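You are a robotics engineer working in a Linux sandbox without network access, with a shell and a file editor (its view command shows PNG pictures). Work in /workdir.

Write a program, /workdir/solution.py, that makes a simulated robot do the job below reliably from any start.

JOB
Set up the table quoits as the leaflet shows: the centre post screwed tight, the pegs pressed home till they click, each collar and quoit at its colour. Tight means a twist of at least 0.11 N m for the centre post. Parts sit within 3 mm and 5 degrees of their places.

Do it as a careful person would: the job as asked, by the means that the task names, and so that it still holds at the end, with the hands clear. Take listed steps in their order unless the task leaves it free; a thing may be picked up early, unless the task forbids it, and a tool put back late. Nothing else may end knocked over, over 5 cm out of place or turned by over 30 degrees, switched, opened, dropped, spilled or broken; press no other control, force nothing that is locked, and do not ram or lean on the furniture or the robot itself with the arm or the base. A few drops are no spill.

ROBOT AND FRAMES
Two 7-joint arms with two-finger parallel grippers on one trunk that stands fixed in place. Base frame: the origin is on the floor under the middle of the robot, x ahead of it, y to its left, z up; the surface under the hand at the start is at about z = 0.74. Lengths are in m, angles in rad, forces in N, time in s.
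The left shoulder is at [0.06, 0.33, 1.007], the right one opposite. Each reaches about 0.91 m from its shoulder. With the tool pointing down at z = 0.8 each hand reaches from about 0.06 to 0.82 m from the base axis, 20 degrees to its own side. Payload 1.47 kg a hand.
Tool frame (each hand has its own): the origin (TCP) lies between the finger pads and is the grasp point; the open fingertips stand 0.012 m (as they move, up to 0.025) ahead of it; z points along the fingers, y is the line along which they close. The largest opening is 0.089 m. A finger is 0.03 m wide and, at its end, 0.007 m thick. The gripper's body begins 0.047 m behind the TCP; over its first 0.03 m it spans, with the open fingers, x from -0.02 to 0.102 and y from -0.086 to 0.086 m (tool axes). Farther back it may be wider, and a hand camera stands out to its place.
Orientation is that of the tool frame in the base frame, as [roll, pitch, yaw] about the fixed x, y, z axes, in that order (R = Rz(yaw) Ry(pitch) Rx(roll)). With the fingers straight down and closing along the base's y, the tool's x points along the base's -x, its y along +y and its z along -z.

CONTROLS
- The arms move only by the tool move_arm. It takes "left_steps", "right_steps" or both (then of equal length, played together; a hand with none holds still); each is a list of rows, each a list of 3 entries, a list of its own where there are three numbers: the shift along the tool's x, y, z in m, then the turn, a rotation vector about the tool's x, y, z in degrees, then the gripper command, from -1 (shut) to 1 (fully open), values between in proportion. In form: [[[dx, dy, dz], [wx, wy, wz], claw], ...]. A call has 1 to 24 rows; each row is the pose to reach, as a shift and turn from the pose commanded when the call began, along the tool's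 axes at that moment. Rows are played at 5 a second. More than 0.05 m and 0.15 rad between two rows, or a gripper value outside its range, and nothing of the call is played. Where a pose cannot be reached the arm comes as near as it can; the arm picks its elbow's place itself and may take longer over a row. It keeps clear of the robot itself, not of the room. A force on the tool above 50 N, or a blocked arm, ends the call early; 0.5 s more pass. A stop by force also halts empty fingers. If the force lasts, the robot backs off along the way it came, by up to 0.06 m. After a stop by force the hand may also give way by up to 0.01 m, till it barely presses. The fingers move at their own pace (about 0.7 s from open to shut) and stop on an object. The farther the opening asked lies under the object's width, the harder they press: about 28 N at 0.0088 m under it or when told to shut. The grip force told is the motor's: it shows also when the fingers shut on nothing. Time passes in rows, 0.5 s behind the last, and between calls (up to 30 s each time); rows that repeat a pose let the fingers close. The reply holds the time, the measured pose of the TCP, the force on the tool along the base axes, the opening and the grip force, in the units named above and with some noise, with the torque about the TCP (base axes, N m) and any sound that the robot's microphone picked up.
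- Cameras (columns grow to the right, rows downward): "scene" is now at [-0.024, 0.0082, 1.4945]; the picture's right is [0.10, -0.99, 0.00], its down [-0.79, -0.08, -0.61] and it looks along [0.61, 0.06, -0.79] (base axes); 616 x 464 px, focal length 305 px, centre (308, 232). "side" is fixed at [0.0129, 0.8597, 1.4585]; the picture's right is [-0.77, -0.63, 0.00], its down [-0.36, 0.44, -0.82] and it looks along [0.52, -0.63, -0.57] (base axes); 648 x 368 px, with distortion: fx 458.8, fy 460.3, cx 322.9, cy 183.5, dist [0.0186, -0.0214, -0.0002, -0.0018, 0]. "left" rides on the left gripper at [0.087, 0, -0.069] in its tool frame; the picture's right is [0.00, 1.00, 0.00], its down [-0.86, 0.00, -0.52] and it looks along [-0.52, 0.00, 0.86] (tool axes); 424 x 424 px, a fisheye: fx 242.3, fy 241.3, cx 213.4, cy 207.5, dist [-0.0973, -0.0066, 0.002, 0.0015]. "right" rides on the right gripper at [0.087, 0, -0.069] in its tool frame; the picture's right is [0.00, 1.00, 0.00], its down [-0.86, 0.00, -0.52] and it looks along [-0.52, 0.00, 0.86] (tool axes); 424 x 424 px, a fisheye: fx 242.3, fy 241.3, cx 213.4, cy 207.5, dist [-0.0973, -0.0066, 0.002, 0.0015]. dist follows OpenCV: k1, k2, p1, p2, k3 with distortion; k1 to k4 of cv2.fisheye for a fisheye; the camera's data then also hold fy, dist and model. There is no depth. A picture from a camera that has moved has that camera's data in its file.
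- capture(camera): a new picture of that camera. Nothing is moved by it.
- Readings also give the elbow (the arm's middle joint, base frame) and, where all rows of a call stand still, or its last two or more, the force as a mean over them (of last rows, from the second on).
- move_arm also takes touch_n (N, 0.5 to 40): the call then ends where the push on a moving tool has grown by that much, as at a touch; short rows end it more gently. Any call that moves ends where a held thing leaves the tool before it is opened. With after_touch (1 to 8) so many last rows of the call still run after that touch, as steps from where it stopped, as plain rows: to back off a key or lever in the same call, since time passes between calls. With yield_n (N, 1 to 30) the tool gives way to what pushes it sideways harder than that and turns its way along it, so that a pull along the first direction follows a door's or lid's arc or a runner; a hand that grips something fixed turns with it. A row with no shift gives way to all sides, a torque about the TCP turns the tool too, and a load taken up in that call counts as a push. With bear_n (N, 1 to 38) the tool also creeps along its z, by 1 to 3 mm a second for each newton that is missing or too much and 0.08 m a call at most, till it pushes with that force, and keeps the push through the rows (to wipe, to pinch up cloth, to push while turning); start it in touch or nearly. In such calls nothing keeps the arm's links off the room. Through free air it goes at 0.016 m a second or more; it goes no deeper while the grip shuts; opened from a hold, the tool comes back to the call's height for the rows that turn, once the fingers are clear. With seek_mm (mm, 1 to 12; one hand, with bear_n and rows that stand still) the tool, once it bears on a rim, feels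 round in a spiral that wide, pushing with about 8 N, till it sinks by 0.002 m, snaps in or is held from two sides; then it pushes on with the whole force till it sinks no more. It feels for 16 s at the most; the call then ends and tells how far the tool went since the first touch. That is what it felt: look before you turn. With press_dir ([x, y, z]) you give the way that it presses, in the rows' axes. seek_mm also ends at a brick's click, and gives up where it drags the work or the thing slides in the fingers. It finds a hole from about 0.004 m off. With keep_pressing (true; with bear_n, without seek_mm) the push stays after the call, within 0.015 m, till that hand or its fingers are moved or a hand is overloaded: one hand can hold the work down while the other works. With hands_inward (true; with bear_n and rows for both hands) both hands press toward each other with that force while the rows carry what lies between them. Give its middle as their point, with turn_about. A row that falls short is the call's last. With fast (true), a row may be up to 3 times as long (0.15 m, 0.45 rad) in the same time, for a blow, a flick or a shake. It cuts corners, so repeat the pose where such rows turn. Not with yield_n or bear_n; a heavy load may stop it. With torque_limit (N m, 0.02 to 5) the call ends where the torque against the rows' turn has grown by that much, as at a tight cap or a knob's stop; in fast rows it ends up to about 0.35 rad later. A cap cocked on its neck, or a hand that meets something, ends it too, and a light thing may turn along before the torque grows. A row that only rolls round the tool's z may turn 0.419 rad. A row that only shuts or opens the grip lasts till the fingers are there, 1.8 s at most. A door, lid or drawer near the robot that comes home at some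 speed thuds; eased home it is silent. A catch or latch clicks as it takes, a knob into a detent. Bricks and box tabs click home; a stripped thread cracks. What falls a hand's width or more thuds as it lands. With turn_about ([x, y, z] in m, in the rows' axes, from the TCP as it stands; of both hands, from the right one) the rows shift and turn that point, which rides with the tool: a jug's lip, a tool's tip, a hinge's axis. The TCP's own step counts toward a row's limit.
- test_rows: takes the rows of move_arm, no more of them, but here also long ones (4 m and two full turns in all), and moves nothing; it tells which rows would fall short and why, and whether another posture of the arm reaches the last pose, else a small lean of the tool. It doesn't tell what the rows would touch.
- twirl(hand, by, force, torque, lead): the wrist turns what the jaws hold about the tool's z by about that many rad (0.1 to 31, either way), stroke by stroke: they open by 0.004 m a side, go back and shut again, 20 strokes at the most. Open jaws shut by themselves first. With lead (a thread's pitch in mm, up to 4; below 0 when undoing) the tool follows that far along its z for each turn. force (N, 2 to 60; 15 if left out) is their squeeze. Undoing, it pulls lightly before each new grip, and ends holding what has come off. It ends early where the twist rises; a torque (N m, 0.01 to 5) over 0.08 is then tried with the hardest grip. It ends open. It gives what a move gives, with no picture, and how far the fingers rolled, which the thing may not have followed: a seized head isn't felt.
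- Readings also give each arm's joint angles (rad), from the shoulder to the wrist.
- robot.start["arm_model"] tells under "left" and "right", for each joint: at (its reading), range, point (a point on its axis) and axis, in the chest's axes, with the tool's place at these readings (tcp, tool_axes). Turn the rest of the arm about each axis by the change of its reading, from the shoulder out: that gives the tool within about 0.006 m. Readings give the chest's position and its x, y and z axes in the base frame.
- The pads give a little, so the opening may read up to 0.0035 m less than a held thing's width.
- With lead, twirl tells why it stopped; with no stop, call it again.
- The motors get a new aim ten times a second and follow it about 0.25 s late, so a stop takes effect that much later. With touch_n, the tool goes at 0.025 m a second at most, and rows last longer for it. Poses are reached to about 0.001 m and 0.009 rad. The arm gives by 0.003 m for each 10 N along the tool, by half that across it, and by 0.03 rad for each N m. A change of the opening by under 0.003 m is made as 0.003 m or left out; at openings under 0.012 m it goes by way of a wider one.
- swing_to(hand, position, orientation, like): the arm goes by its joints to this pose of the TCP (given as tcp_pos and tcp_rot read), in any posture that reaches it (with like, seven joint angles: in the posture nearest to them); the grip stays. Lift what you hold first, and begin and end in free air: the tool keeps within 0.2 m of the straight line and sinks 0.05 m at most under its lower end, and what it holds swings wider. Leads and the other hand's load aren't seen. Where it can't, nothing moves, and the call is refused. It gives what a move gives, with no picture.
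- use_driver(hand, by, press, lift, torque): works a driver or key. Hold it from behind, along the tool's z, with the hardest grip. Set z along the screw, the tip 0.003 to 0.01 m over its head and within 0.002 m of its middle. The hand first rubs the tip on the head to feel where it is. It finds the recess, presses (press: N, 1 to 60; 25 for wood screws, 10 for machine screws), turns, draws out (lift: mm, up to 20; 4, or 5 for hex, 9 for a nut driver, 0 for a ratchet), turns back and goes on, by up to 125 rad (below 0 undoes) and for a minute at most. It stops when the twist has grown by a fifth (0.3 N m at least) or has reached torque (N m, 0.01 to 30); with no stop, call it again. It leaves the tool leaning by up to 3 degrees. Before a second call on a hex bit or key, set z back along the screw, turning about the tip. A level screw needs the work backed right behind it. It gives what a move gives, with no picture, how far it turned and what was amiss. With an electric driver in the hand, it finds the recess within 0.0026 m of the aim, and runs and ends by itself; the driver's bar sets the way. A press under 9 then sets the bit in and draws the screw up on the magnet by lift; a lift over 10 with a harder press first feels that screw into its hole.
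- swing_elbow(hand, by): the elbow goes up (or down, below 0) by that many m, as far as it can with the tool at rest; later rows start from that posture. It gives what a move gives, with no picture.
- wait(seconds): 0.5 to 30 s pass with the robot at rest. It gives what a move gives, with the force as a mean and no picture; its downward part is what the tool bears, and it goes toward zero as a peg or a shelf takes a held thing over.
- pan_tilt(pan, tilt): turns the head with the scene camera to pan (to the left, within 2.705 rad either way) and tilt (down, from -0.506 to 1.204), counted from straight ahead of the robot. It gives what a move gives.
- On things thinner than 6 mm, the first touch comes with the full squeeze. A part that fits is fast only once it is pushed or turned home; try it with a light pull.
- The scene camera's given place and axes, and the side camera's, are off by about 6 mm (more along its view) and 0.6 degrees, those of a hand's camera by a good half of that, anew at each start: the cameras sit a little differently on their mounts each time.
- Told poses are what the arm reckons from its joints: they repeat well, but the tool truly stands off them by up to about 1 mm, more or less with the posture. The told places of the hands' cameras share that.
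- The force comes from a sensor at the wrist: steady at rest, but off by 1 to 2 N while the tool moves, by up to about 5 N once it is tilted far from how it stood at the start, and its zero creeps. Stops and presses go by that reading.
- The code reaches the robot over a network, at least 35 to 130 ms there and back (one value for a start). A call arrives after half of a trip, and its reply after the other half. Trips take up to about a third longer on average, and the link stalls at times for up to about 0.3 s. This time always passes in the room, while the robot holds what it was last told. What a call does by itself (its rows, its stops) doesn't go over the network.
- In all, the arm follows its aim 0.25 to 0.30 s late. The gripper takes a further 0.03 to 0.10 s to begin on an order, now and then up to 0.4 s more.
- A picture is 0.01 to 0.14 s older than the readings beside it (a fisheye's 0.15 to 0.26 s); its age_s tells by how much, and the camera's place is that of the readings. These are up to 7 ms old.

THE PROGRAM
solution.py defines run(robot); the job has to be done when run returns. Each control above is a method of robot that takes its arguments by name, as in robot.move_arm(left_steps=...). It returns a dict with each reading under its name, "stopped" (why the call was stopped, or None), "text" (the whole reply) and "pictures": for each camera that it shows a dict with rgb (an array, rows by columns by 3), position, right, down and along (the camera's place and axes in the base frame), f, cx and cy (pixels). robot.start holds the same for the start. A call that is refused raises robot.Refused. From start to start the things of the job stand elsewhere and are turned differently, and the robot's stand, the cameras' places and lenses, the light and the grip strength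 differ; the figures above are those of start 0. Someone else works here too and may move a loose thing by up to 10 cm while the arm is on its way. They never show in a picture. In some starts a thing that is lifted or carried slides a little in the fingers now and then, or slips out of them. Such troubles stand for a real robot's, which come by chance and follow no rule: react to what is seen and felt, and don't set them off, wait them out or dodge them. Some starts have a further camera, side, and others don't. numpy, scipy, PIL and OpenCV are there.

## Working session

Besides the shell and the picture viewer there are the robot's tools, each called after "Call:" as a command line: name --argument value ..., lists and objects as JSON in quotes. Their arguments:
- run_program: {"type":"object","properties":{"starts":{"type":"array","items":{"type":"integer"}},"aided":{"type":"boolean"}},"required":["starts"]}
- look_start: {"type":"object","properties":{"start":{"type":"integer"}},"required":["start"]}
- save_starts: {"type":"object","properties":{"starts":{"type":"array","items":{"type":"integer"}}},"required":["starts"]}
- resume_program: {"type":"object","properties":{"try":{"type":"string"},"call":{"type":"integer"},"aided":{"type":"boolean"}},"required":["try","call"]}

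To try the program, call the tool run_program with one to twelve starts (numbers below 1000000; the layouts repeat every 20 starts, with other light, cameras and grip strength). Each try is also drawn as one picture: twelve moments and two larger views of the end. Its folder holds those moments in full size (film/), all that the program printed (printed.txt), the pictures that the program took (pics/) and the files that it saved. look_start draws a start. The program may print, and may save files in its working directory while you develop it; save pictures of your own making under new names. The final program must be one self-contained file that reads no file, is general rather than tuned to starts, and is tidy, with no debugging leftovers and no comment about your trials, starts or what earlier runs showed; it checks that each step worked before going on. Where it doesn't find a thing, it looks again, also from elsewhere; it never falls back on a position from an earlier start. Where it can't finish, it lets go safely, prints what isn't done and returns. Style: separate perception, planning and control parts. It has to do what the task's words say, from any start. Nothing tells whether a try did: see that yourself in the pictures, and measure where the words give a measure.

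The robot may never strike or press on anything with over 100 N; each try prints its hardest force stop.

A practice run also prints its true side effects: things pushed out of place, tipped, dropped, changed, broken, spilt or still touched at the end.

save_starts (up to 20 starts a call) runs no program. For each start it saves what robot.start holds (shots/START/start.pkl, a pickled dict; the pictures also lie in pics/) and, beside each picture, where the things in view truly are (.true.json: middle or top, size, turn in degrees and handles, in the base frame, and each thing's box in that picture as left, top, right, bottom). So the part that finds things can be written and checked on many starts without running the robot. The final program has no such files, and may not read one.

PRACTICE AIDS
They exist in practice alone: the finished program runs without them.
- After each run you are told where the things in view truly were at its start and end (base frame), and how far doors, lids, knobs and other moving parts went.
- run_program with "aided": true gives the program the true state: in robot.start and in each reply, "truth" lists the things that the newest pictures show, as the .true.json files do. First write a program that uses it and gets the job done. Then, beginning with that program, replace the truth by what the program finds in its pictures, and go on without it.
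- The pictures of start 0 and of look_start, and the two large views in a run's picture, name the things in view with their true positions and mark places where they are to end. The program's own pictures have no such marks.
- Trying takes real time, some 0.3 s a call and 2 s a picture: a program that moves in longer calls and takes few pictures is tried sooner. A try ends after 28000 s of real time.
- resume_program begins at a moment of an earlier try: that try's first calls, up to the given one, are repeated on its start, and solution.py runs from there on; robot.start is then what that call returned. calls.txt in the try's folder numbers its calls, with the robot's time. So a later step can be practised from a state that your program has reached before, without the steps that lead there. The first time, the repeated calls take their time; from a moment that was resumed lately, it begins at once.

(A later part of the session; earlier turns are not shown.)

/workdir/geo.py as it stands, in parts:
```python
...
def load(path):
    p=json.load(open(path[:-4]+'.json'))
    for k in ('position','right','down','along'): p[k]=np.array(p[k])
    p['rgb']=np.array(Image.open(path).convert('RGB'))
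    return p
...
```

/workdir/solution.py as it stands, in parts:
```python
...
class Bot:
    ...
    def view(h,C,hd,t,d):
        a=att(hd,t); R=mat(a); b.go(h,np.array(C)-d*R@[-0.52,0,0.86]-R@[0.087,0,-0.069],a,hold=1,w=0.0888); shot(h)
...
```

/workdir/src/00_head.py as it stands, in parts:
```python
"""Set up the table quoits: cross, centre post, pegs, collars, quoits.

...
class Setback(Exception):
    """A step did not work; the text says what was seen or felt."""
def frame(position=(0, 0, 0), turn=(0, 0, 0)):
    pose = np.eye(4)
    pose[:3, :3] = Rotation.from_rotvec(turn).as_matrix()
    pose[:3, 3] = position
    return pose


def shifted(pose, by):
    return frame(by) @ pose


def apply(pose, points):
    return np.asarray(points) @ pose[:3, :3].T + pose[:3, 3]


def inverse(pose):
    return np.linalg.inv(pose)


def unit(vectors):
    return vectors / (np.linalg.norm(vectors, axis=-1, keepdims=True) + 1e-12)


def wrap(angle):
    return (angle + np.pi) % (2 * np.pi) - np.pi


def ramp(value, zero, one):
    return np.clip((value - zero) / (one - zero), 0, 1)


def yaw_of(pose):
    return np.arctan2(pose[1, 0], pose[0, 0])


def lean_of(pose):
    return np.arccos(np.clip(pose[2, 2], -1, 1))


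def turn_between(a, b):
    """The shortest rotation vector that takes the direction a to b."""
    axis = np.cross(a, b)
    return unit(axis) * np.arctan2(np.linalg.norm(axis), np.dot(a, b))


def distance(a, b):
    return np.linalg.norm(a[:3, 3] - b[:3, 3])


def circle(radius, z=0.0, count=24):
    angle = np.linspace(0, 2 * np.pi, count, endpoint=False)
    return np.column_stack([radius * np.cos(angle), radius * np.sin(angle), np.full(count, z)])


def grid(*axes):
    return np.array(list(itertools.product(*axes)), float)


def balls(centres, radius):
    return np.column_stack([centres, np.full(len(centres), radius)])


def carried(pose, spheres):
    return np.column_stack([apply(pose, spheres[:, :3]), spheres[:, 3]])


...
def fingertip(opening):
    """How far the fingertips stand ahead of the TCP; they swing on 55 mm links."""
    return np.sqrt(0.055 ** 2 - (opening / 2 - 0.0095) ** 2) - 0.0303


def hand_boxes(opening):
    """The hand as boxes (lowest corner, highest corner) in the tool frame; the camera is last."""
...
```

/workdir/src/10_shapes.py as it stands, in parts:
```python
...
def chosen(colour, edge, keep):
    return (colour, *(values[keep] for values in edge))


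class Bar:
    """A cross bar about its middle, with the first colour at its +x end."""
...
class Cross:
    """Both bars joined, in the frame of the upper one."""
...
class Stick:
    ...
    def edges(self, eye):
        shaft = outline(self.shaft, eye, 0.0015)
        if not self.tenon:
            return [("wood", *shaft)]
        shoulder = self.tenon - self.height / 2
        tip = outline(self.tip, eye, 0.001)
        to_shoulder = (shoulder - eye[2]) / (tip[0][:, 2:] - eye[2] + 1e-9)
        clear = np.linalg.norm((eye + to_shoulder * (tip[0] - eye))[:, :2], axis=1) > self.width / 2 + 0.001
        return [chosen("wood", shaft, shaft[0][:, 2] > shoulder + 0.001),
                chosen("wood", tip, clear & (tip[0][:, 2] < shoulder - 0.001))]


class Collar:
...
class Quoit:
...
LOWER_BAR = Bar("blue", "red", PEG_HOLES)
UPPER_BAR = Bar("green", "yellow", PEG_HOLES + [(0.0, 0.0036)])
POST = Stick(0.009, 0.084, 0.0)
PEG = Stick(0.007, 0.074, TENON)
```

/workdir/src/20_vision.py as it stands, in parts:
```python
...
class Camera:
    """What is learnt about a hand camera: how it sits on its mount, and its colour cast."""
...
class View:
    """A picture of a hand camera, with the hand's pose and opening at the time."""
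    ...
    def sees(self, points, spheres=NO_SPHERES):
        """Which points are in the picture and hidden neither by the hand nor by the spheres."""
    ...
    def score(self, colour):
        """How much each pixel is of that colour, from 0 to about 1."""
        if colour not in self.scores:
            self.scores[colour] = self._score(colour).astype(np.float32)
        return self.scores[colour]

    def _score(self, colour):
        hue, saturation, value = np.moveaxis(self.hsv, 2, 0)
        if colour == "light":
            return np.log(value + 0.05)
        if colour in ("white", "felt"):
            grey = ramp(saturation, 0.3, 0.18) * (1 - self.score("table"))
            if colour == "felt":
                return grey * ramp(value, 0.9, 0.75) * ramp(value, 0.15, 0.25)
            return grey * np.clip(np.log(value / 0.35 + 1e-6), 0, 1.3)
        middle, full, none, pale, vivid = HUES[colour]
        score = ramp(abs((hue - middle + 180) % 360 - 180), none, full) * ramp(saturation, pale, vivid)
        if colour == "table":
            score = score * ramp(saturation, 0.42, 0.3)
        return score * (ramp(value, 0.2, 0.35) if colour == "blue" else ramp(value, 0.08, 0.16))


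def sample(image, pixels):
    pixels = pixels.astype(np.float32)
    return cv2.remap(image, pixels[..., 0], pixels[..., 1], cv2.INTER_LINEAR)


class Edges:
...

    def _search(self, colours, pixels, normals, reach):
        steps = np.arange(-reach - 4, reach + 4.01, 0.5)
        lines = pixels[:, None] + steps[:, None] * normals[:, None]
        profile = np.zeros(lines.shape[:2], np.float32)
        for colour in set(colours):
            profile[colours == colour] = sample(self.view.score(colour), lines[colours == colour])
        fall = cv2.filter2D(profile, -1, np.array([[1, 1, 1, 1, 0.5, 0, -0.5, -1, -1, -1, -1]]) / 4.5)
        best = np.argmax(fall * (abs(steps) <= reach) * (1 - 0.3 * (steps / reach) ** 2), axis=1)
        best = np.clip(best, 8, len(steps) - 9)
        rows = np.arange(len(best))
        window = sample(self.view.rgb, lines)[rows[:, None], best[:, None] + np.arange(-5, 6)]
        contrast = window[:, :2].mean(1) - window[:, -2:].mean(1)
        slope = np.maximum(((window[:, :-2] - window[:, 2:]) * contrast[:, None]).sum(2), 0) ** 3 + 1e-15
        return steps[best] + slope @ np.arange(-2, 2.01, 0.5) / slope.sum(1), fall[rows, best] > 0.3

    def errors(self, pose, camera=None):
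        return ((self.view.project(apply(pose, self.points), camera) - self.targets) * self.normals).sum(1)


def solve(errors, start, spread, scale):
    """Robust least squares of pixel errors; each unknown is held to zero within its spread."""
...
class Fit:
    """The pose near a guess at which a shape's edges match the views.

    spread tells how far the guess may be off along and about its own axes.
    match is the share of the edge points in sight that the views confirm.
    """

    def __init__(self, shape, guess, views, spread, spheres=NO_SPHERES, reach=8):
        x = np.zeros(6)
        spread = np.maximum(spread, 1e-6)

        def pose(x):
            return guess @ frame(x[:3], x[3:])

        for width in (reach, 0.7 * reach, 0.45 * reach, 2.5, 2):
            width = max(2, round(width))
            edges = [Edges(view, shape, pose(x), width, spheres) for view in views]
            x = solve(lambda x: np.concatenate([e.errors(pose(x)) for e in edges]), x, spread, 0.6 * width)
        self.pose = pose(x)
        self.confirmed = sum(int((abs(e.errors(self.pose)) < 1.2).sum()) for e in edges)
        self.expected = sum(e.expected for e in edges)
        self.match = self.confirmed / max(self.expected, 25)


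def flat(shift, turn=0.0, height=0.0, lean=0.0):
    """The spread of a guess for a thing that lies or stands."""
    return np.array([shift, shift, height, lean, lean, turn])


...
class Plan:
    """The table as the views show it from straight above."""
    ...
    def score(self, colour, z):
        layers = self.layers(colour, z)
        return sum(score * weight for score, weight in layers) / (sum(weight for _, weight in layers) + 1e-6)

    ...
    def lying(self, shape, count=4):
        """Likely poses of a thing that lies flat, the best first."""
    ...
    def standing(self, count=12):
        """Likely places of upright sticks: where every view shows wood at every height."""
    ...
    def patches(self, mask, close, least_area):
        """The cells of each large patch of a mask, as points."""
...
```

View /workdir/pics/m.png

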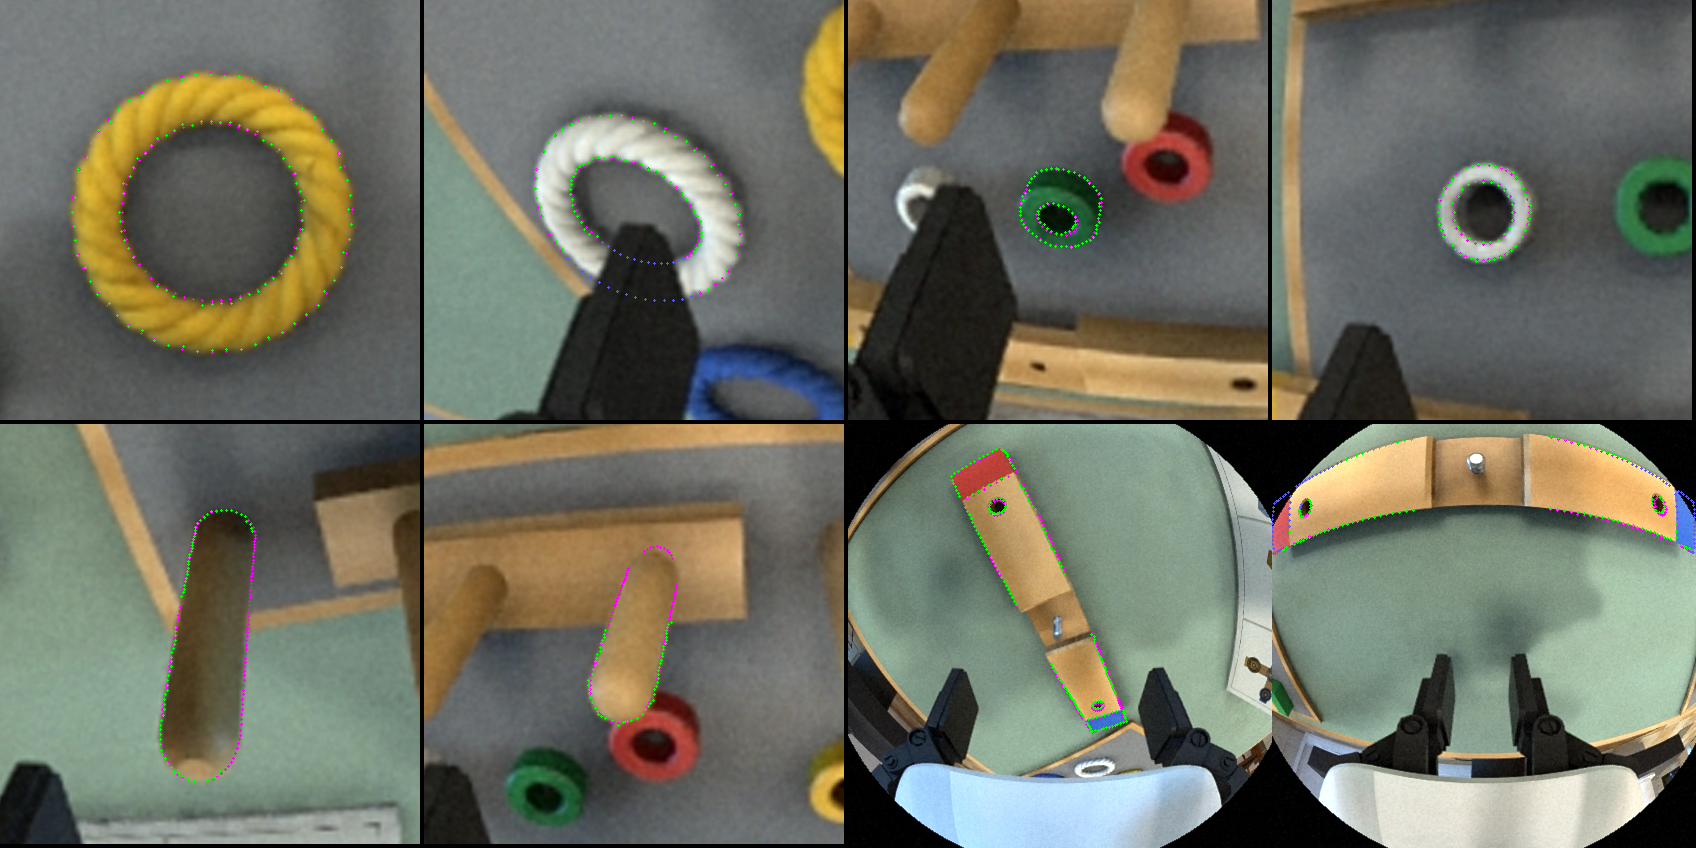

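```bash
cd /workdir; python3 - <<'E'
s=open('src/20_vision.py').read()
old=s[s.index("    def _search(self"):s.index("    def errors(self, pose, camera=None)")]
new='''    def _search(self, colours, pixels, normals, reach):
        steps = np.arange(-reach - 4, reach + 4.01, 0.5)
        lines = pixels[:, None] + steps[:, None] * normals[:, None]
        profile = np.zeros(lines.shape[:2], np.float32)
        for colour in set(colours):
            profile[colours == colour] = sample(self.view.score(colour), lines[colours == colour])
        fall = cv2.filter2D(profile, -1, np.array([[1, 1, 1, 1, 0.5, 0, -0.5, -1, -1, -1, -1]]) / 4.5)
        rgb = sample(self.view.rgb, lines)
        # Gloss hides the colour of round wood, so there any sharp change counts too.
        change = cv2.filter2D(np.log(rgb + 0.1), -1, np.array([[1, 1, 1, 0, -1, -1, -1]]) / 3)
        change = np.minimum(np.linalg.norm(change, axis=2), 0.4) * (colours == "round wood")[:, None]
        strength = (0.7 * fall + 1.5 * change) * (abs(steps) <= reach)
        best = np.clip(np.argmax(strength * (1 - 0.3 * (steps / reach) ** 2), axis=1), 8, len(steps) - 9)
        rows = np.arange(len(best))
        window = rgb[rows[:, None], best[:, None] + np.arange(-5, 6)]
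        contrast = window[:, :2].mean(1) - window[:, -2:].mean(1)
        slope = np.maximum(((window[:, :-2] - window[:, 2:]) * contrast[:, None]).sum(2), 0) ** 3 + 1e-15
        return steps[best] + slope @ np.arange(-2, 2.01, 0.5) / slope.sum(1), strength[rows, best] > 0.21

'''
s=s.replace(old,new)
s=s.replace('''        if colour == "light":
            return np.log(value + 0.05)
''','''        if colour == "light":
            return np.log(value + 0.05)
        if colour == "round wood":
            return self.score("wood")
''')
s=s.replace('''        x = np.zeros(6)
        spread = np.maximum(spread, 1e-6)

        def pose(x):
            return guess @ frame(x[:3], x[3:])
''','''        x = np.zeros(7)
        spread = np.r_[np.maximum(spread, 1e-6), 0.2]

        def pose(x):
            return guess @ frame(x[:3], x[3:6])

        def errors(x):
            return np.concatenate([e.errors(pose(x)) for e in edges]) + x[6]
''')
s=s.replace('''            x = solve(lambda x: np.concatenate([e.errors(pose(x)) for e in edges]), x, spread, 0.6 * width)
        self.pose = pose(x)
        self.confirmed = sum(int((abs(e.errors(self.pose)) < 1.2).sum()) for e in edges)
''','''            x = solve(errors, x, spread, 0.6 * width)
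        self.pose = pose(x)
        self.confirmed = int((abs(errors(x)) < 1.3).sum())
''')
s=s.replace('''    match is the share of the edge points in sight that the views confirm.
''','''    A seventh unknown takes up the blur that makes a thing look fatter or thinner.
    match is the share of the edge points in sight that the views confirm.
''')
open('src/20_vision.py','w').write(s)
s=open('src/10_shapes.py').read()
s=s.replace('return [("wood", *shaft)]','return [("round wood", *shaft)]').replace('chosen("wood", shaft','chosen("round wood", shaft').replace('chosen("wood", tip','chosen("round wood", tip')
open('src/10_shapes.py','w').write(s)
E
cat > src/30_scene.py <<'E'

# ----------------------------------------------------------------------------
# Perception: what is where
# ----------------------------------------------------------------------------

class Part:
    """A part of the kit. seat is its pose on the cross, once it has been put there."""

    def __init__(self, name, shape):
        self.name, self.shape = name, shape
        self.pose = None
        self.seat = None
        self.held = False
        self.views = []            # the views that show it where it now is

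    @property
    def spheres(self):
        return carried(self.pose, self.shape.spheres)


class Scene:
    def __init__(self):
        self.cross = Part("lower bar", Cross(LOWER_BAR, None))
        self.upper = Part("upper bar", UPPER_BAR)
        self.post = Part("centre post", POST)
        self.pegs = [Part("peg", PEG) for _ in range(4)]
        self.collars = {colour: Part(colour + " collar", Collar(colour)) for colour in SEATS}
        self.quoits = {colour: Part(colour + " quoit", Quoit(colour)) for colour in SEATS}
        self.parts = [self.upper, self.post, *self.pegs, *self.collars.values(), *self.quoits.values()]
        self.leaflet = NO_SPHERES
        self.rack = NO_SPHERES
        self.trays = np.zeros(Plan.size, np.uint8)
        self.bare = np.zeros(Plan.size, np.uint8)

    def loose(self, parts=None):
        return [part for part in parts or self.parts if part.seat is None and not part.held]

    def spheres(self, *left_out):
        """Everything known that stands on the table or is held, but for the parts named."""
        parts = [part for part in [self.cross, *self.parts] if part.pose is not None and part not in left_out]
        return np.vstack([self.leaflet, self.rack] + [part.spheres for part in parts])

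    def hiding(self, *left_out):
        """The spheres that may hide a thing from a camera above the table."""
        return self.spheres(*left_out)[len(self.leaflet):]

    @staticmethod
    def _at(raster, points):
        cells = np.round((np.asarray(points)[:, :2] - Plan.corner) / Plan.cell).astype(int)
        return raster[tuple(np.clip(cells, 0, np.array(Plan.size) - 1).T)] > 0

    def floor(self, points):
        return np.where(self._at(self.trays, points), TRAY, TABLE)

    def is_bare(self, points):
        return self._at(self.bare, points).all()

    def move_cross(self, pose):
        self.cross.pose = pose
        for part in self.parts:
            if part.seat is not None:
                part.pose = pose @ part.seat

    def fix(self, part, seat):
        part.seat, part.held, part.views = seat, False, []
        part.pose = self.cross.pose @ seat
        if part is self.upper:
            self.cross.shape = Cross(LOWER_BAR, UPPER_BAR)

    def read_surroundings(self, plan):
        """Map the trays, the bare table top and the leaflet."""
        self.bare = (plan.score("table", TABLE) > 0.5).astype(np.uint8)
        white = cv2.GaussianBlur(plan.score("white", TABLE), (0, 0), 1)
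        for points in plan.patches((white > 0.55) & (plan.cells[..., 0] > 0.6), 9, 0.01)[:1]:
            foot = points[points[:, 0] < points[:, 0].min() + 0.05]
            sheet = grid([0], np.arange(foot[:, 1].min() - 0.01, foot[:, 1].max() + 0.02, 0.02), np.arange(0, 0.3, 0.02))
            sheet[:, 0] = 0.3 * sheet[:, 2]
            self.leaflet = balls(sheet + (points[:, 0].min() + 0.01, 0, TABLE), 0.012)
        front = self.leaflet[:, 0].min() if len(self.leaflet) else np.inf
        self.trays[:] = 0
        for points in plan.patches(plan.score("felt", TRAY) > 0.5, 3, 0.015):
            if points[:, 0].mean() < front:
                middle, sides, angle = cv2.minAreaRect(((points - Plan.corner)[:, ::-1] / Plan.cell).astype(np.float32))
                corners = cv2.boxPoints((middle, np.add(sides, 0.018 / Plan.cell), angle))
                cv2.fillConvexPoly(self.trays, np.round(corners).astype(np.int32), 1)

    def track_cross(self, views, reach=8):
        """Update the cross from views that show it about where it was."""
        spheres = self.hiding(self.cross, *[self.upper] * (self.upper.seat is not None))
        fit = Fit(self.cross.shape, self.cross.pose, views, flat(0.01, 0.05, 0.0003), spheres, reach)
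        if fit.match < 0.5 or fit.confirmed < 40:
            return False
        self.move_cross(shifted(fit.pose, (DECK - Bar.height / 2 - fit.pose[2, 3]) * UP))
        return True

    def find_cross(self, plan):
        known = self.cross.pose
        for guess in plan.lying(self.cross.shape):
            self.move_cross(shifted(guess, (DECK - Bar.height / 2 - guess[2, 3]) * UP))
            if self.track_cross(nearest_views(plan.views, guess, 1), reach=10):
                return True
        self.cross.pose = known
        if known is not None:
            self.move_cross(known)
        return False

    def fit_loose(self, part, guess, views, reach=8):
        """Fit a loose part; None where the views do not bear it out."""
        if isinstance(part.shape, Stick):
            spread, least = flat(0.008, 0, 0.0005, 0.004), 0.4
        elif isinstance(part.shape, Bar):
            spread, least = np.array([0.01, 0.01, 0.005, 0.15, 0.04, 0.05]), 0.5
        else:
            spread, least = flat(0.008, 0, 0.005, 0.15), 0.6
        fit = Fit(part.shape, guess, views, spread, self.hiding(part), reach)
        plausible = TABLE < fit.pose[2, 3] < RACK + 0.005 + part.shape.height / 2 and lean_of(fit.pose) < 0.8
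        return fit if plausible and fit.match >= least else None

    def track(self, part, view):
        """Update a loose part from a new view; False where it is no longer about where it was."""
        alone = self.fit_loose(part, part.pose, [view])
        if alone is None:
            return False
        views = nearest_views(part.views, part.pose, 2) + [view]
        joint = self.fit_loose(part, alone.pose, views, reach=4)
        if joint and distance(joint.pose, alone.pose) < 0.004 and joint.match > 0.8 * alone.match:
            part.pose, part.views = joint.pose, views
        else:
            part.pose, part.views = alone.pose, [view]
        return True

    def find_lying(self, part, plan):
        for guess in plan.lying(part.shape):
            views = nearest_views(plan.views, guess, 2)
            fit = self.fit_loose(part, guess, views)
            if fit:
                part.pose, part.views = fit.pose, views
                return

    def find_sticks(self, plan):
        wanted = self.loose([self.post, *self.pegs])
        fitted = [part.pose[:2, 3] for part in (self.post, *self.pegs) if part.seat is not None]
        places = [place for place in plan.standing() if all(np.linalg.norm(place - other) > 0.03 for other in fitted)]
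        kinds = {part.shape: part for part in wanted}
        found = []
        for place in places:
            for shape, part in kinds.items():
                guess = frame((*place, (RACK - TENON if shape is PEG else TRAY) + shape.height / 2))
                views = nearest_views(plan.views, guess, 3)
                fit = self.fit_loose(part, guess, views, reach=5)
                if fit:
                    found.append((fit.match, shape, fit.pose, views))
        for _, shape, pose, views in sorted(found, key=lambda entry: -entry[0]):
            taken = any(part.pose is not None and distance(part.pose, pose) < 0.015 for part in wanted)
            free = [part for part in wanted if part.shape is shape and part.pose is None]
            if free and not taken:
                free[0].pose, free[0].views = pose, views
        row = np.array([peg.pose[:3, 3] for peg in self.loose(self.pegs) if peg.pose is not None])
        if len(row) == len(self.pegs):
            along = np.linalg.svd(row - row.mean(0))[2][0]
            rack = frame((*row.mean(0)[:2], RACK - 0.004), np.arctan2(along[1], along[0]) * UP)
            self.rack = carried(rack, balls(grid(np.linspace(-0.096, 0.096, 28), np.linspace(-0.011, 0.011, 4), [0]), 0.004))

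    def find_parts(self, plan):
        """Forget where the loose parts were, and find them anew."""
        for part in self.loose():
            part.pose, part.views = None, []
        if self.loose([self.post, *self.pegs]):
            self.find_sticks(plan)
        for part in self.loose():
            if not isinstance(part.shape, Stick):
                self.find_lying(part, plan)


def nearest_views(views, pose, count):
    """The views that show a place best."""
    points = pose[:3, 3] + circle(0.02, count=8)
    return sorted(views, key=lambda view: distance(view.pose, pose) / (view.sees(points).mean() + 0.01))[:count]

E
cat > src/40_plan.py <<'E'

# ----------------------------------------------------------------------------
# Planning: reach, clearance, grips and routes
# ----------------------------------------------------------------------------

FINGERS_DOWN = np.diag([1.0, -1.0, -1.0, 1.0])
HEADINGS = np.radians(np.arange(0, 360, 10))
TILTS = np.radians([0, 8, 14, 20, 27, 34])


def hand_pose(position, heading, tilt=0.0):
    """Fingers down with the camera toward the heading, and the fingertips tilted that way too."""
    return frame(position, heading * UP) @ frame(turn=(0, -tilt, 0)) @ FINGERS_DOWN


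def bearing(hand, position):
    offset = position - SHOULDER[hand]
    return np.arctan2(offset[1], offset[0])


def coordinates(pose, near):
    """A hand's pose as position, heading (the one next to near) and tilt vector."""
    tilt = turn_between(-UP, pose[:3, 2])
    return np.r_[pose[:3, 3], near + wrap(yaw_of(frame(turn=-tilt) @ pose) - near), tilt[:2]]


def from_coordinates(values):
    return frame(values[:3], (*values[4:], 0)) @ hand_pose((0, 0, 0), values[3])


def strain(hand, pose):
    """How awkward a pose is for an arm; infinite where it is out of reach."""
    axis = pose[:3, 2]
    flange = pose[:3, 3] - 0.247 * axis - SHOULDER[hand]
    outward = unit(flange - axis * (flange @ axis))
    stretch = np.linalg.norm(flange - 0.076 * outward)
    twist = np.arccos(np.clip(outward @ pose[:3, 0], -1, 1))
    if stretch > 0.644 or twist > 2.6 or pose[0, 3] < 0.25:
        return np.inf
    return 1.5 * ramp(stretch, 0.61, 0.644) ** 2 + 0.05 * twist ** 2 + ramp(twist, 2.0, 2.6)


def clearance(pose, opening, spheres):
    """The least gap between the hand and the spheres, up to 0.05 m."""
    local = (spheres[:, :3] - pose[:3, 3]) @ pose[:3, :3]
    gap = 0.05
    for low, high in hand_boxes(opening):
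        outside = np.maximum(np.maximum(low - local, local - high), 0)
        gap = min(gap, (np.sqrt((outside ** 2).sum(1)) - spheres[:, 3]).min(initial=gap))
    return gap


def around(spheres, position, radius):
    return spheres[np.linalg.norm(spheres[:, :2] - position[:2], axis=1) < radius]


def crowding(gap, wanted):
    return np.inf if gap < 0.0012 else 3 * ramp(gap, wanted, 0) ** 2


def floor_gap(scene, pose, width, opening):
    """How far the fingertips stay above the table or tray while they close."""
    tips = np.vstack([grid((-0.016, 0, 0.016), np.outer((-1, 1), (gap / 2, gap / 2 + 0.008)).ravel(), [fingertip(gap)])
                      for gap in (width, opening)])
    points = apply(pose, tips)
    return (points[:, 2] - scene.floor(points)).min()


def hand_on(shape, heading, tilt, setback=0.0):
    """The hand's pose in the frame of a part that it grips."""
    turned = hand_pose((0, 0, 0), heading, tilt)
    if isinstance(shape, Stick):
        return frame((0, 0, shape.height / 2 - 0.021)) @ turned @ frame((0, 0, -0.006))
    # A flat part is taken as low as the lowest corner of the pads allows.
    depth = shape.height / 2 - 0.001
    behind = min(0.015, max(depth * np.tan(np.pi / 4 - tilt), 0.0012 / np.tan(tilt + 1e-6))) + setback
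    corner = (-behind * np.cos(heading), -behind * np.sin(heading), -depth)
    return frame(corner) @ turned @ frame((0.015, 0, -fingertip(shape.width)))


class Grasp:
    def __init__(self, hand, on_part, opening, cost, skewed=False):
        self.hand, self.on_part, self.opening, self.cost, self.skewed = hand, on_part, opening, cost, skewed


def grasps(scene, part, hand, tilt, skew=0.0):
    """The ways of a hand to take a part at that tilt, the best first.

    With skew the pads lean against the part's sides: good enough to fetch it nearer.
    """
    shape = part.shape
    spheres = around(scene.spheres(part), part.pose[:3, 3], 0.3)
    if isinstance(shape, Bar):
        ways = itertools.product((0, np.pi), (0.041, 0.05, 0.06))
    else:
        ways = itertools.product(HEADINGS, [0.0])
    found = []
    for heading, setback in ways:
        pose = part.pose @ hand_on(shape, heading, tilt, setback)
        grip_point = frame((0, 0, fingertip(shape.width) - 0.008))
        pose = pose @ grip_point @ frame(turn=(skew, 0, 0)) @ inverse(grip_point)
        cost = max(strain(hand, pose), strain(hand, shifted(pose, 0.05 * UP))) + 20 * setback + 8 * abs(skew)
        if not np.isfinite(cost):
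            continue
        for play in (0.012, 0.007):
            opening = shape.width + play
            rise = max(0.0, 0.0008 - floor_gap(scene, pose, shape.width, opening))
            raised = shifted(pose, rise * UP)
            gap = min(clearance(shifted(raised, up * UP), opening, spheres) for up in (0, 0.03))
            total = cost + crowding(gap, 0.012) + 4 * rise / 0.003 + 60 * (0.012 - play)
            if np.isfinite(total) and rise < shape.height / 2 - 0.002:
                found.append(Grasp(hand, inverse(part.pose) @ raised, opening, total, skew != 0))
    return sorted(found, key=lambda grasp: grasp.cost)


class Placing:
    """How a held part goes to its target: turned by spin about its axis, and let go drop above it."""

    def __init__(self, spin, drop, cost):
        self.spin, self.drop, self.cost = spin, drop, cost


def placing(scene, part, hand, on_part, target, spins=None):
    """The best way to bring a part that is held so to a target pose; None if there is none."""
    shape = part.shape
    spheres = around(scene.spheres(part), target[:3, 3], 0.3)
    threaded = isinstance(shape, (Collar, Quoit))
    if spins is None:
        spins = [0.0] if isinstance(shape, Bar) else HEADINGS
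    best = None
    for spin in spins:
        pose = target @ frame(turn=spin * UP) @ on_part
        cost = max(strain(hand, pose), strain(hand, shifted(pose, (0.1 if threaded else 0.04) * UP)))
        if not np.isfinite(cost) or (best and cost > best.cost):
            continue
        # A tall stick meets the palm before the ring is down, and the ring slides the rest.
        for drop in np.arange(0, 0.027, 0.002) if threaded else [0.0]:
            low = shifted(pose, drop * UP)
            gap = clearance(low, shape.width + 0.01, spheres[spheres[:, 2] > DECK] if threaded else spheres)
            if gap > 0.0025:
                gap = min(gap, clearance(shifted(low, 0.03 * UP), shape.width + 0.01, spheres))
                leaflet = clearance(low, shape.width + 0.01, scene.leaflet)
                total = cost + crowding(gap, 0.008) + crowding(leaflet, 0.035) + 100 * drop
                if np.isfinite(total) and (best is None or total < best.cost):
                    best = Placing(spin, drop, total)
                if gap > 0.004:
                    break
    return best


def transfer(scene, part, target, hands=HANDS, tilts=TILTS, skews=(0.0,), spins=None, avoid=()):
    """The best grasp from which a part can be brought to a target pose; None if there is none."""
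    best, least = None, np.inf
    for tilt, hand, skew in itertools.product(tilts, hands, skews):
        if 3 * tilt > least:
            break
        options = grasps(scene, part, hand, tilt, skew)
        for grasp in options:
            grasp.cost += sum(2.0 for failed in avoid if np.allclose(failed[:3, :3], (part.pose @ grasp.on_part)[:3, :3], atol=0.3))
        for grasp in sorted(options, key=lambda grasp: grasp.cost)[:12 if isinstance(part.shape, Bar) else 1]:
            if grasp.cost + 3 * tilt < least:
                way = placing(scene, part, hand, grasp.on_part, target, spins)
                if way and grasp.cost + way.cost + 3 * tilt < least:
                    best, least = grasp, grasp.cost + way.cost + 3 * tilt
    return best


def resting_places(scene, part):
    """Poses on the bare table, near the robot's middle, where a part can be put down and taken again."""
    long = isinstance(part.shape, Bar)
    footprint = grid(np.arange(-0.14, 0.141, 0.01), (-0.03, 0, 0.03)) if long else \
        np.vstack([circle(radius)[:, :2] for radius in (0.015, 0.03, 0.045)])
    footprint = np.column_stack([footprint, np.zeros(len(footprint))])
    spheres = scene.spheres(part)
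    places = []
    for x, y, yaw in itertools.product(np.arange(0.4, 0.8, 0.015), np.arange(-0.3, 0.7, 0.015),
                                       np.radians([-90, -45, 0, 45, 90]) if long else [0.0]):
        pose = frame((x, y, TABLE + part.shape.height / 2), yaw * UP)
        points = apply(pose, footprint)
        if scene.is_bare(points):
            gap = np.linalg.norm(points[::3, None, :2] - around(spheres, pose[:3, 3], 0.25)[:, :2], axis=2).min(initial=0.04)
            if gap > 0.012:
                places.append((np.hypot(x - 0.5, y - scene.cross.pose[1, 3] / 2) - 3 * gap, pose))
    return [pose for _, pose in sorted(places, key=lambda entry: entry[0])]


def viewpoint(scene, hand, point, height, ways):
    """A free pose with the camera at that height looking at a point; ways are (heading, tilt), the best first."""
    spheres = around(scene.spheres(), point, 0.45)
    for heading, tilt in ways:
        turned = hand_pose((0, 0, 0), bearing(hand, point) + heading, tilt)
        along = turned[:3, :3] @ CAMERA_ALONG
        pose = shifted(turned, point + along * (height - point[2]) / along[2] - turned[:3, :3] @ CAMERA_AT)
        if np.isfinite(strain(hand, pose)) and clearance(pose, FULL_OPENING, spheres) > 0.015:
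            return pose
    return None


def route(hand, start, goal, opening, spheres, load=NO_SPHERES):
    """Waypoints, as coordinates, that lead up, across and down to the goal; load is in the tool frame."""
    goal = coordinates(goal, bearing(hand, goal[:3, 3]))

    def is_free(a, b):
        count = int(max(np.linalg.norm((b - a)[:3]) / 0.015, abs(b - a)[3:].max() / 0.12)) + 2
        for values in np.linspace(a, b, count):
            pose = from_coordinates(values)
            near = around(spheres, values, 0.25)
            if clearance(pose, opening, near) < 0.012:
                return False
            held = carried(pose, load[::1 + len(load) // 40])
            gaps = np.linalg.norm(held[:, None, :3] - near[:, :3], axis=2) - held[:, 3:] - near[:, 3]
            if gaps.min(initial=1) < 0.012 or held[:, 2].min(initial=1) < TRAY + 0.02:
                return False
        return True

    def within_reach(values):
        values = values.copy()
        for _ in range(30):
            probe = from_coordinates(np.r_[values[:3], bearing(hand, values[:3]), values[4:]])
            if np.isfinite(strain(hand, probe)):
                break
            values[:2] -= 0.005 * unit(values[:2] - SHOULDER[hand][:2])
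        return values

    lowest = max(start[2], goal[2], 0.8)
    for rise, back in ((0, 0), (0.02, 0), (0.04, 0), (0.06, 0), (0.09, 0), (0.06, 0.06), (0.12, 0), (0.12, 0.12), (0.2, 0.2)):
        up, over = (within_reach(np.r_[end[:2], lowest + rise, end[3:]]) for end in (start, goal))
        middle = [up + (0, 0, 0, 0, 0, 0), over] if not back else \
            [up, up - (back, 0, 0, 0, 0, 0), over - (back, 0, 0, 0, 0, 0), over]
        if all(is_free(a, b) for a, b in zip(middle, middle[1:])):
            return middle + [goal]
    raise Setback("no free way for the %s hand" % hand)

E
cat > src/50_control.py <<'E'

# ----------------------------------------------------------------------------
# Control: one arm with its hand and camera
# ----------------------------------------------------------------------------

class Link:
    """The robot, its latest readings, and how many clicks it has heard."""

    def __init__(self, robot):
        self.robot = robot
        self.readings = robot.start
        self.clicks = 0

    def call(self, control, **arguments):
        try:
            reply = getattr(self.robot, control)(**arguments)
        except self.robot.Refused as refusal:
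            raise Setback("%s was refused: %s" % (control, refusal))
        if "left_tcp_pos" in reply:
            self.readings = reply
        for line in reply["text"].splitlines():
            self.clicks += line.startswith("heard") and ("snap" in line or "click" in line)
        return reply


class Arm:
    def __init__(self, link, hand):
        self.link, self.hand = link, hand
        self.camera = Camera()
        self.aim = self.pose           # the commanded pose, which the robot does not tell
        self.asked = self.opening
        self.part = None
        self.on_part = None            # the hand's pose in the frame of the held part

    def reading(self, name):
        return np.array(self.link.readings["%s_%s" % (self.hand, name)])

    @property
    def pose(self):
        pose = frame(self.reading("tcp_pos"))
        pose[:3, :3] = Rotation.from_euler("xyz", self.reading("tcp_rot")).as_matrix()
        return pose

    @property
    def opening(self):
        return float(self.reading("gripper_width"))

    @property
    def force(self):
        return self.reading("force")

    @property
    def coordinates(self):
        wrist = self.reading("joint angles")[6] * (1 if self.hand == "left" else -1)
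        return coordinates(self.aim, bearing(self.hand, self.aim[:3, 3]) + wrist)

    @property
    def held_pose(self):
        return self.pose @ inverse(self.on_part)

    def _play(self, rows, **options):
        """Play rows of (shift, turn) in the tool's axes; gives why the call stopped, or None."""
        claw = float(np.clip(2 * self.asked / FULL_OPENING - 1, -1, 1))
        steps = [[[float(v) for v in shift], [float(v) for v in np.degrees(turn)], claw] for shift, turn in rows]
        stopped = self.link.call("move_arm", **{self.hand + "_steps": steps}, **options)["stopped"]
        self.aim = self.pose if stopped or "bear_n" in options else self.aim @ frame(*rows[-1])
        if self.part is not None:
            self.part.pose = self.held_pose
            if self.opening < self.part.shape.width - 0.008:
                lost, _ = self.part, self.forget_part()
                lost.pose = None
                raise Setback("the %s left the fingers" % lost.name)
        return stopped

    def _rows(self, poses):
        steps = [inverse(self.aim) @ pose for pose in poses]
        return [(step[:3, 3], Rotation.from_matrix(step[:3, :3]).as_rotvec()) for step in steps]

    def forget_part(self):
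        if self.part is not None:
            self.part.held, self.part.views = False, []
        self.part = self.on_part = None

    def follow(self, waypoints):
        """Go through free air by waypoints given as coordinates, and come to rest."""
        stride = 0.025 if self.part else 0.04
        poses, here = [], self.coordinates
        for there in waypoints:
            span = max(np.linalg.norm((there - here)[:3]) / stride, np.linalg.norm((there - here)[3:]) / 0.125)
            if span > 0.02 or there is waypoints[-1]:
                count = int(np.ceil(span)) + 1
                shares = np.interp(np.arange(1, count + 1), (0, 1, count - 1, count), (0, 0.5, count - 1.5, count - 1)) / (count - 1) \
                    if count > 2 else np.arange(1, count + 1) / count
                poses += [from_coordinates(here + share * (there - here)) for share in shares]
                here = there
        poses += poses[-1:] * 2
        for first in range(0, len(poses), 24):
            stopped = self._play(self._rows(poses[first:first + 24]))
            if stopped:
                raise Setback("the %s arm was stopped: %s" % (self.hand, stopped))
        off = inverse(self.aim) @ self.pose
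        turn = Rotation.from_matrix(off[:3, :3]).as_rotvec()
        if np.linalg.norm(off[:3, 3]) > 0.005 or np.linalg.norm(turn) > 0.04:
            self.aim = self.pose
            raise Setback("the %s arm fell short by %.3f m" % (self.hand, np.linalg.norm(off[:3, 3])))
        self.aim = self.aim @ frame(0.25 * off[:3, 3], 0.25 * turn)

    def move(self, pose):
        self.follow([coordinates(pose, self.coordinates[3])])

    def trim(self, pose, tolerance=0.0004):
        """Come as near to a pose close by as the joints' steps allow."""
        for _ in range(4):
            error = pose[:3, 3] - self.pose[:3, 3]
            turn = Rotation.from_matrix(pose[:3, :3] @ self.pose[:3, :3].T).magnitude()
            if np.linalg.norm(error[:2]) < tolerance and abs(error[2]) < 0.002 and turn < 0.01:
                return
            self.move(pose)

    def feel(self, pose, force):
        """Go slowly to a pose; True where something was touched on the way."""
        here, there = self.coordinates, coordinates(pose, self.coordinates[3])
        count = int(np.clip(max(np.linalg.norm((there - here)[:3]) / 0.004, abs(there - here)[3:].max() / 0.05), 1, 21)) + 1
        poses = [from_coordinates(values) for values in np.linspace(here, there, count + 1)[1:]]
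        return self._play(self._rows(poses + poses[-1:] * 2), touch_n=force) is not None

    def step(self, shift=(0, 0, 0), roll=0.0):
        """A small step of the commanded pose, also under load; the forces are read at rest after it."""
        self._play([(self.aim[:3, :3].T @ shift, (0, 0, roll))] * 3)

    def _downward(self):
        return [float(v) for v in self.aim[:3, :3].T @ -UP]

    def seek(self, radius_mm, force):
        """Bear down and feel round for a hole."""
        self._play([((0, 0, 0), (0, 0, 0))] * 5, bear_n=force, seek_mm=radius_mm, press_dir=self._downward())

    def roll(self, angle, **options):
        """Turn the tool about its own axis; True where the twist ended the turn."""
        count = int(np.ceil(abs(angle) / (0.2 if "torque_limit" in options else 0.4)))
        return self._play([((0, 0, 0), (0, 0, angle * i / count)) for i in range(1, count + 1)], **options) is not None

    def set_opening(self, opening):
        self.asked = min(opening, FULL_OPENING)
        self._play([((0, 0, 0), (0, 0, 0))])

    def unload(self):
        """Take a push back, so that the commanded pose is the measured one again."""
        for _ in range(8):
            if abs(self.force[2]) < 2.5:
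                break
            self.step(np.clip(0.0004 * self.force[2], -0.006, 0.006) * UP)
        self.aim = self.pose

    def release(self, opening):
        self.forget_part()
        self.set_opening(opening)

    def look(self):
        picture = self.link.call("capture", camera=self.hand)["pictures"][self.hand]
        return View(picture, self.camera, self.pose, self.opening)

E
```

```text
(no output)
```

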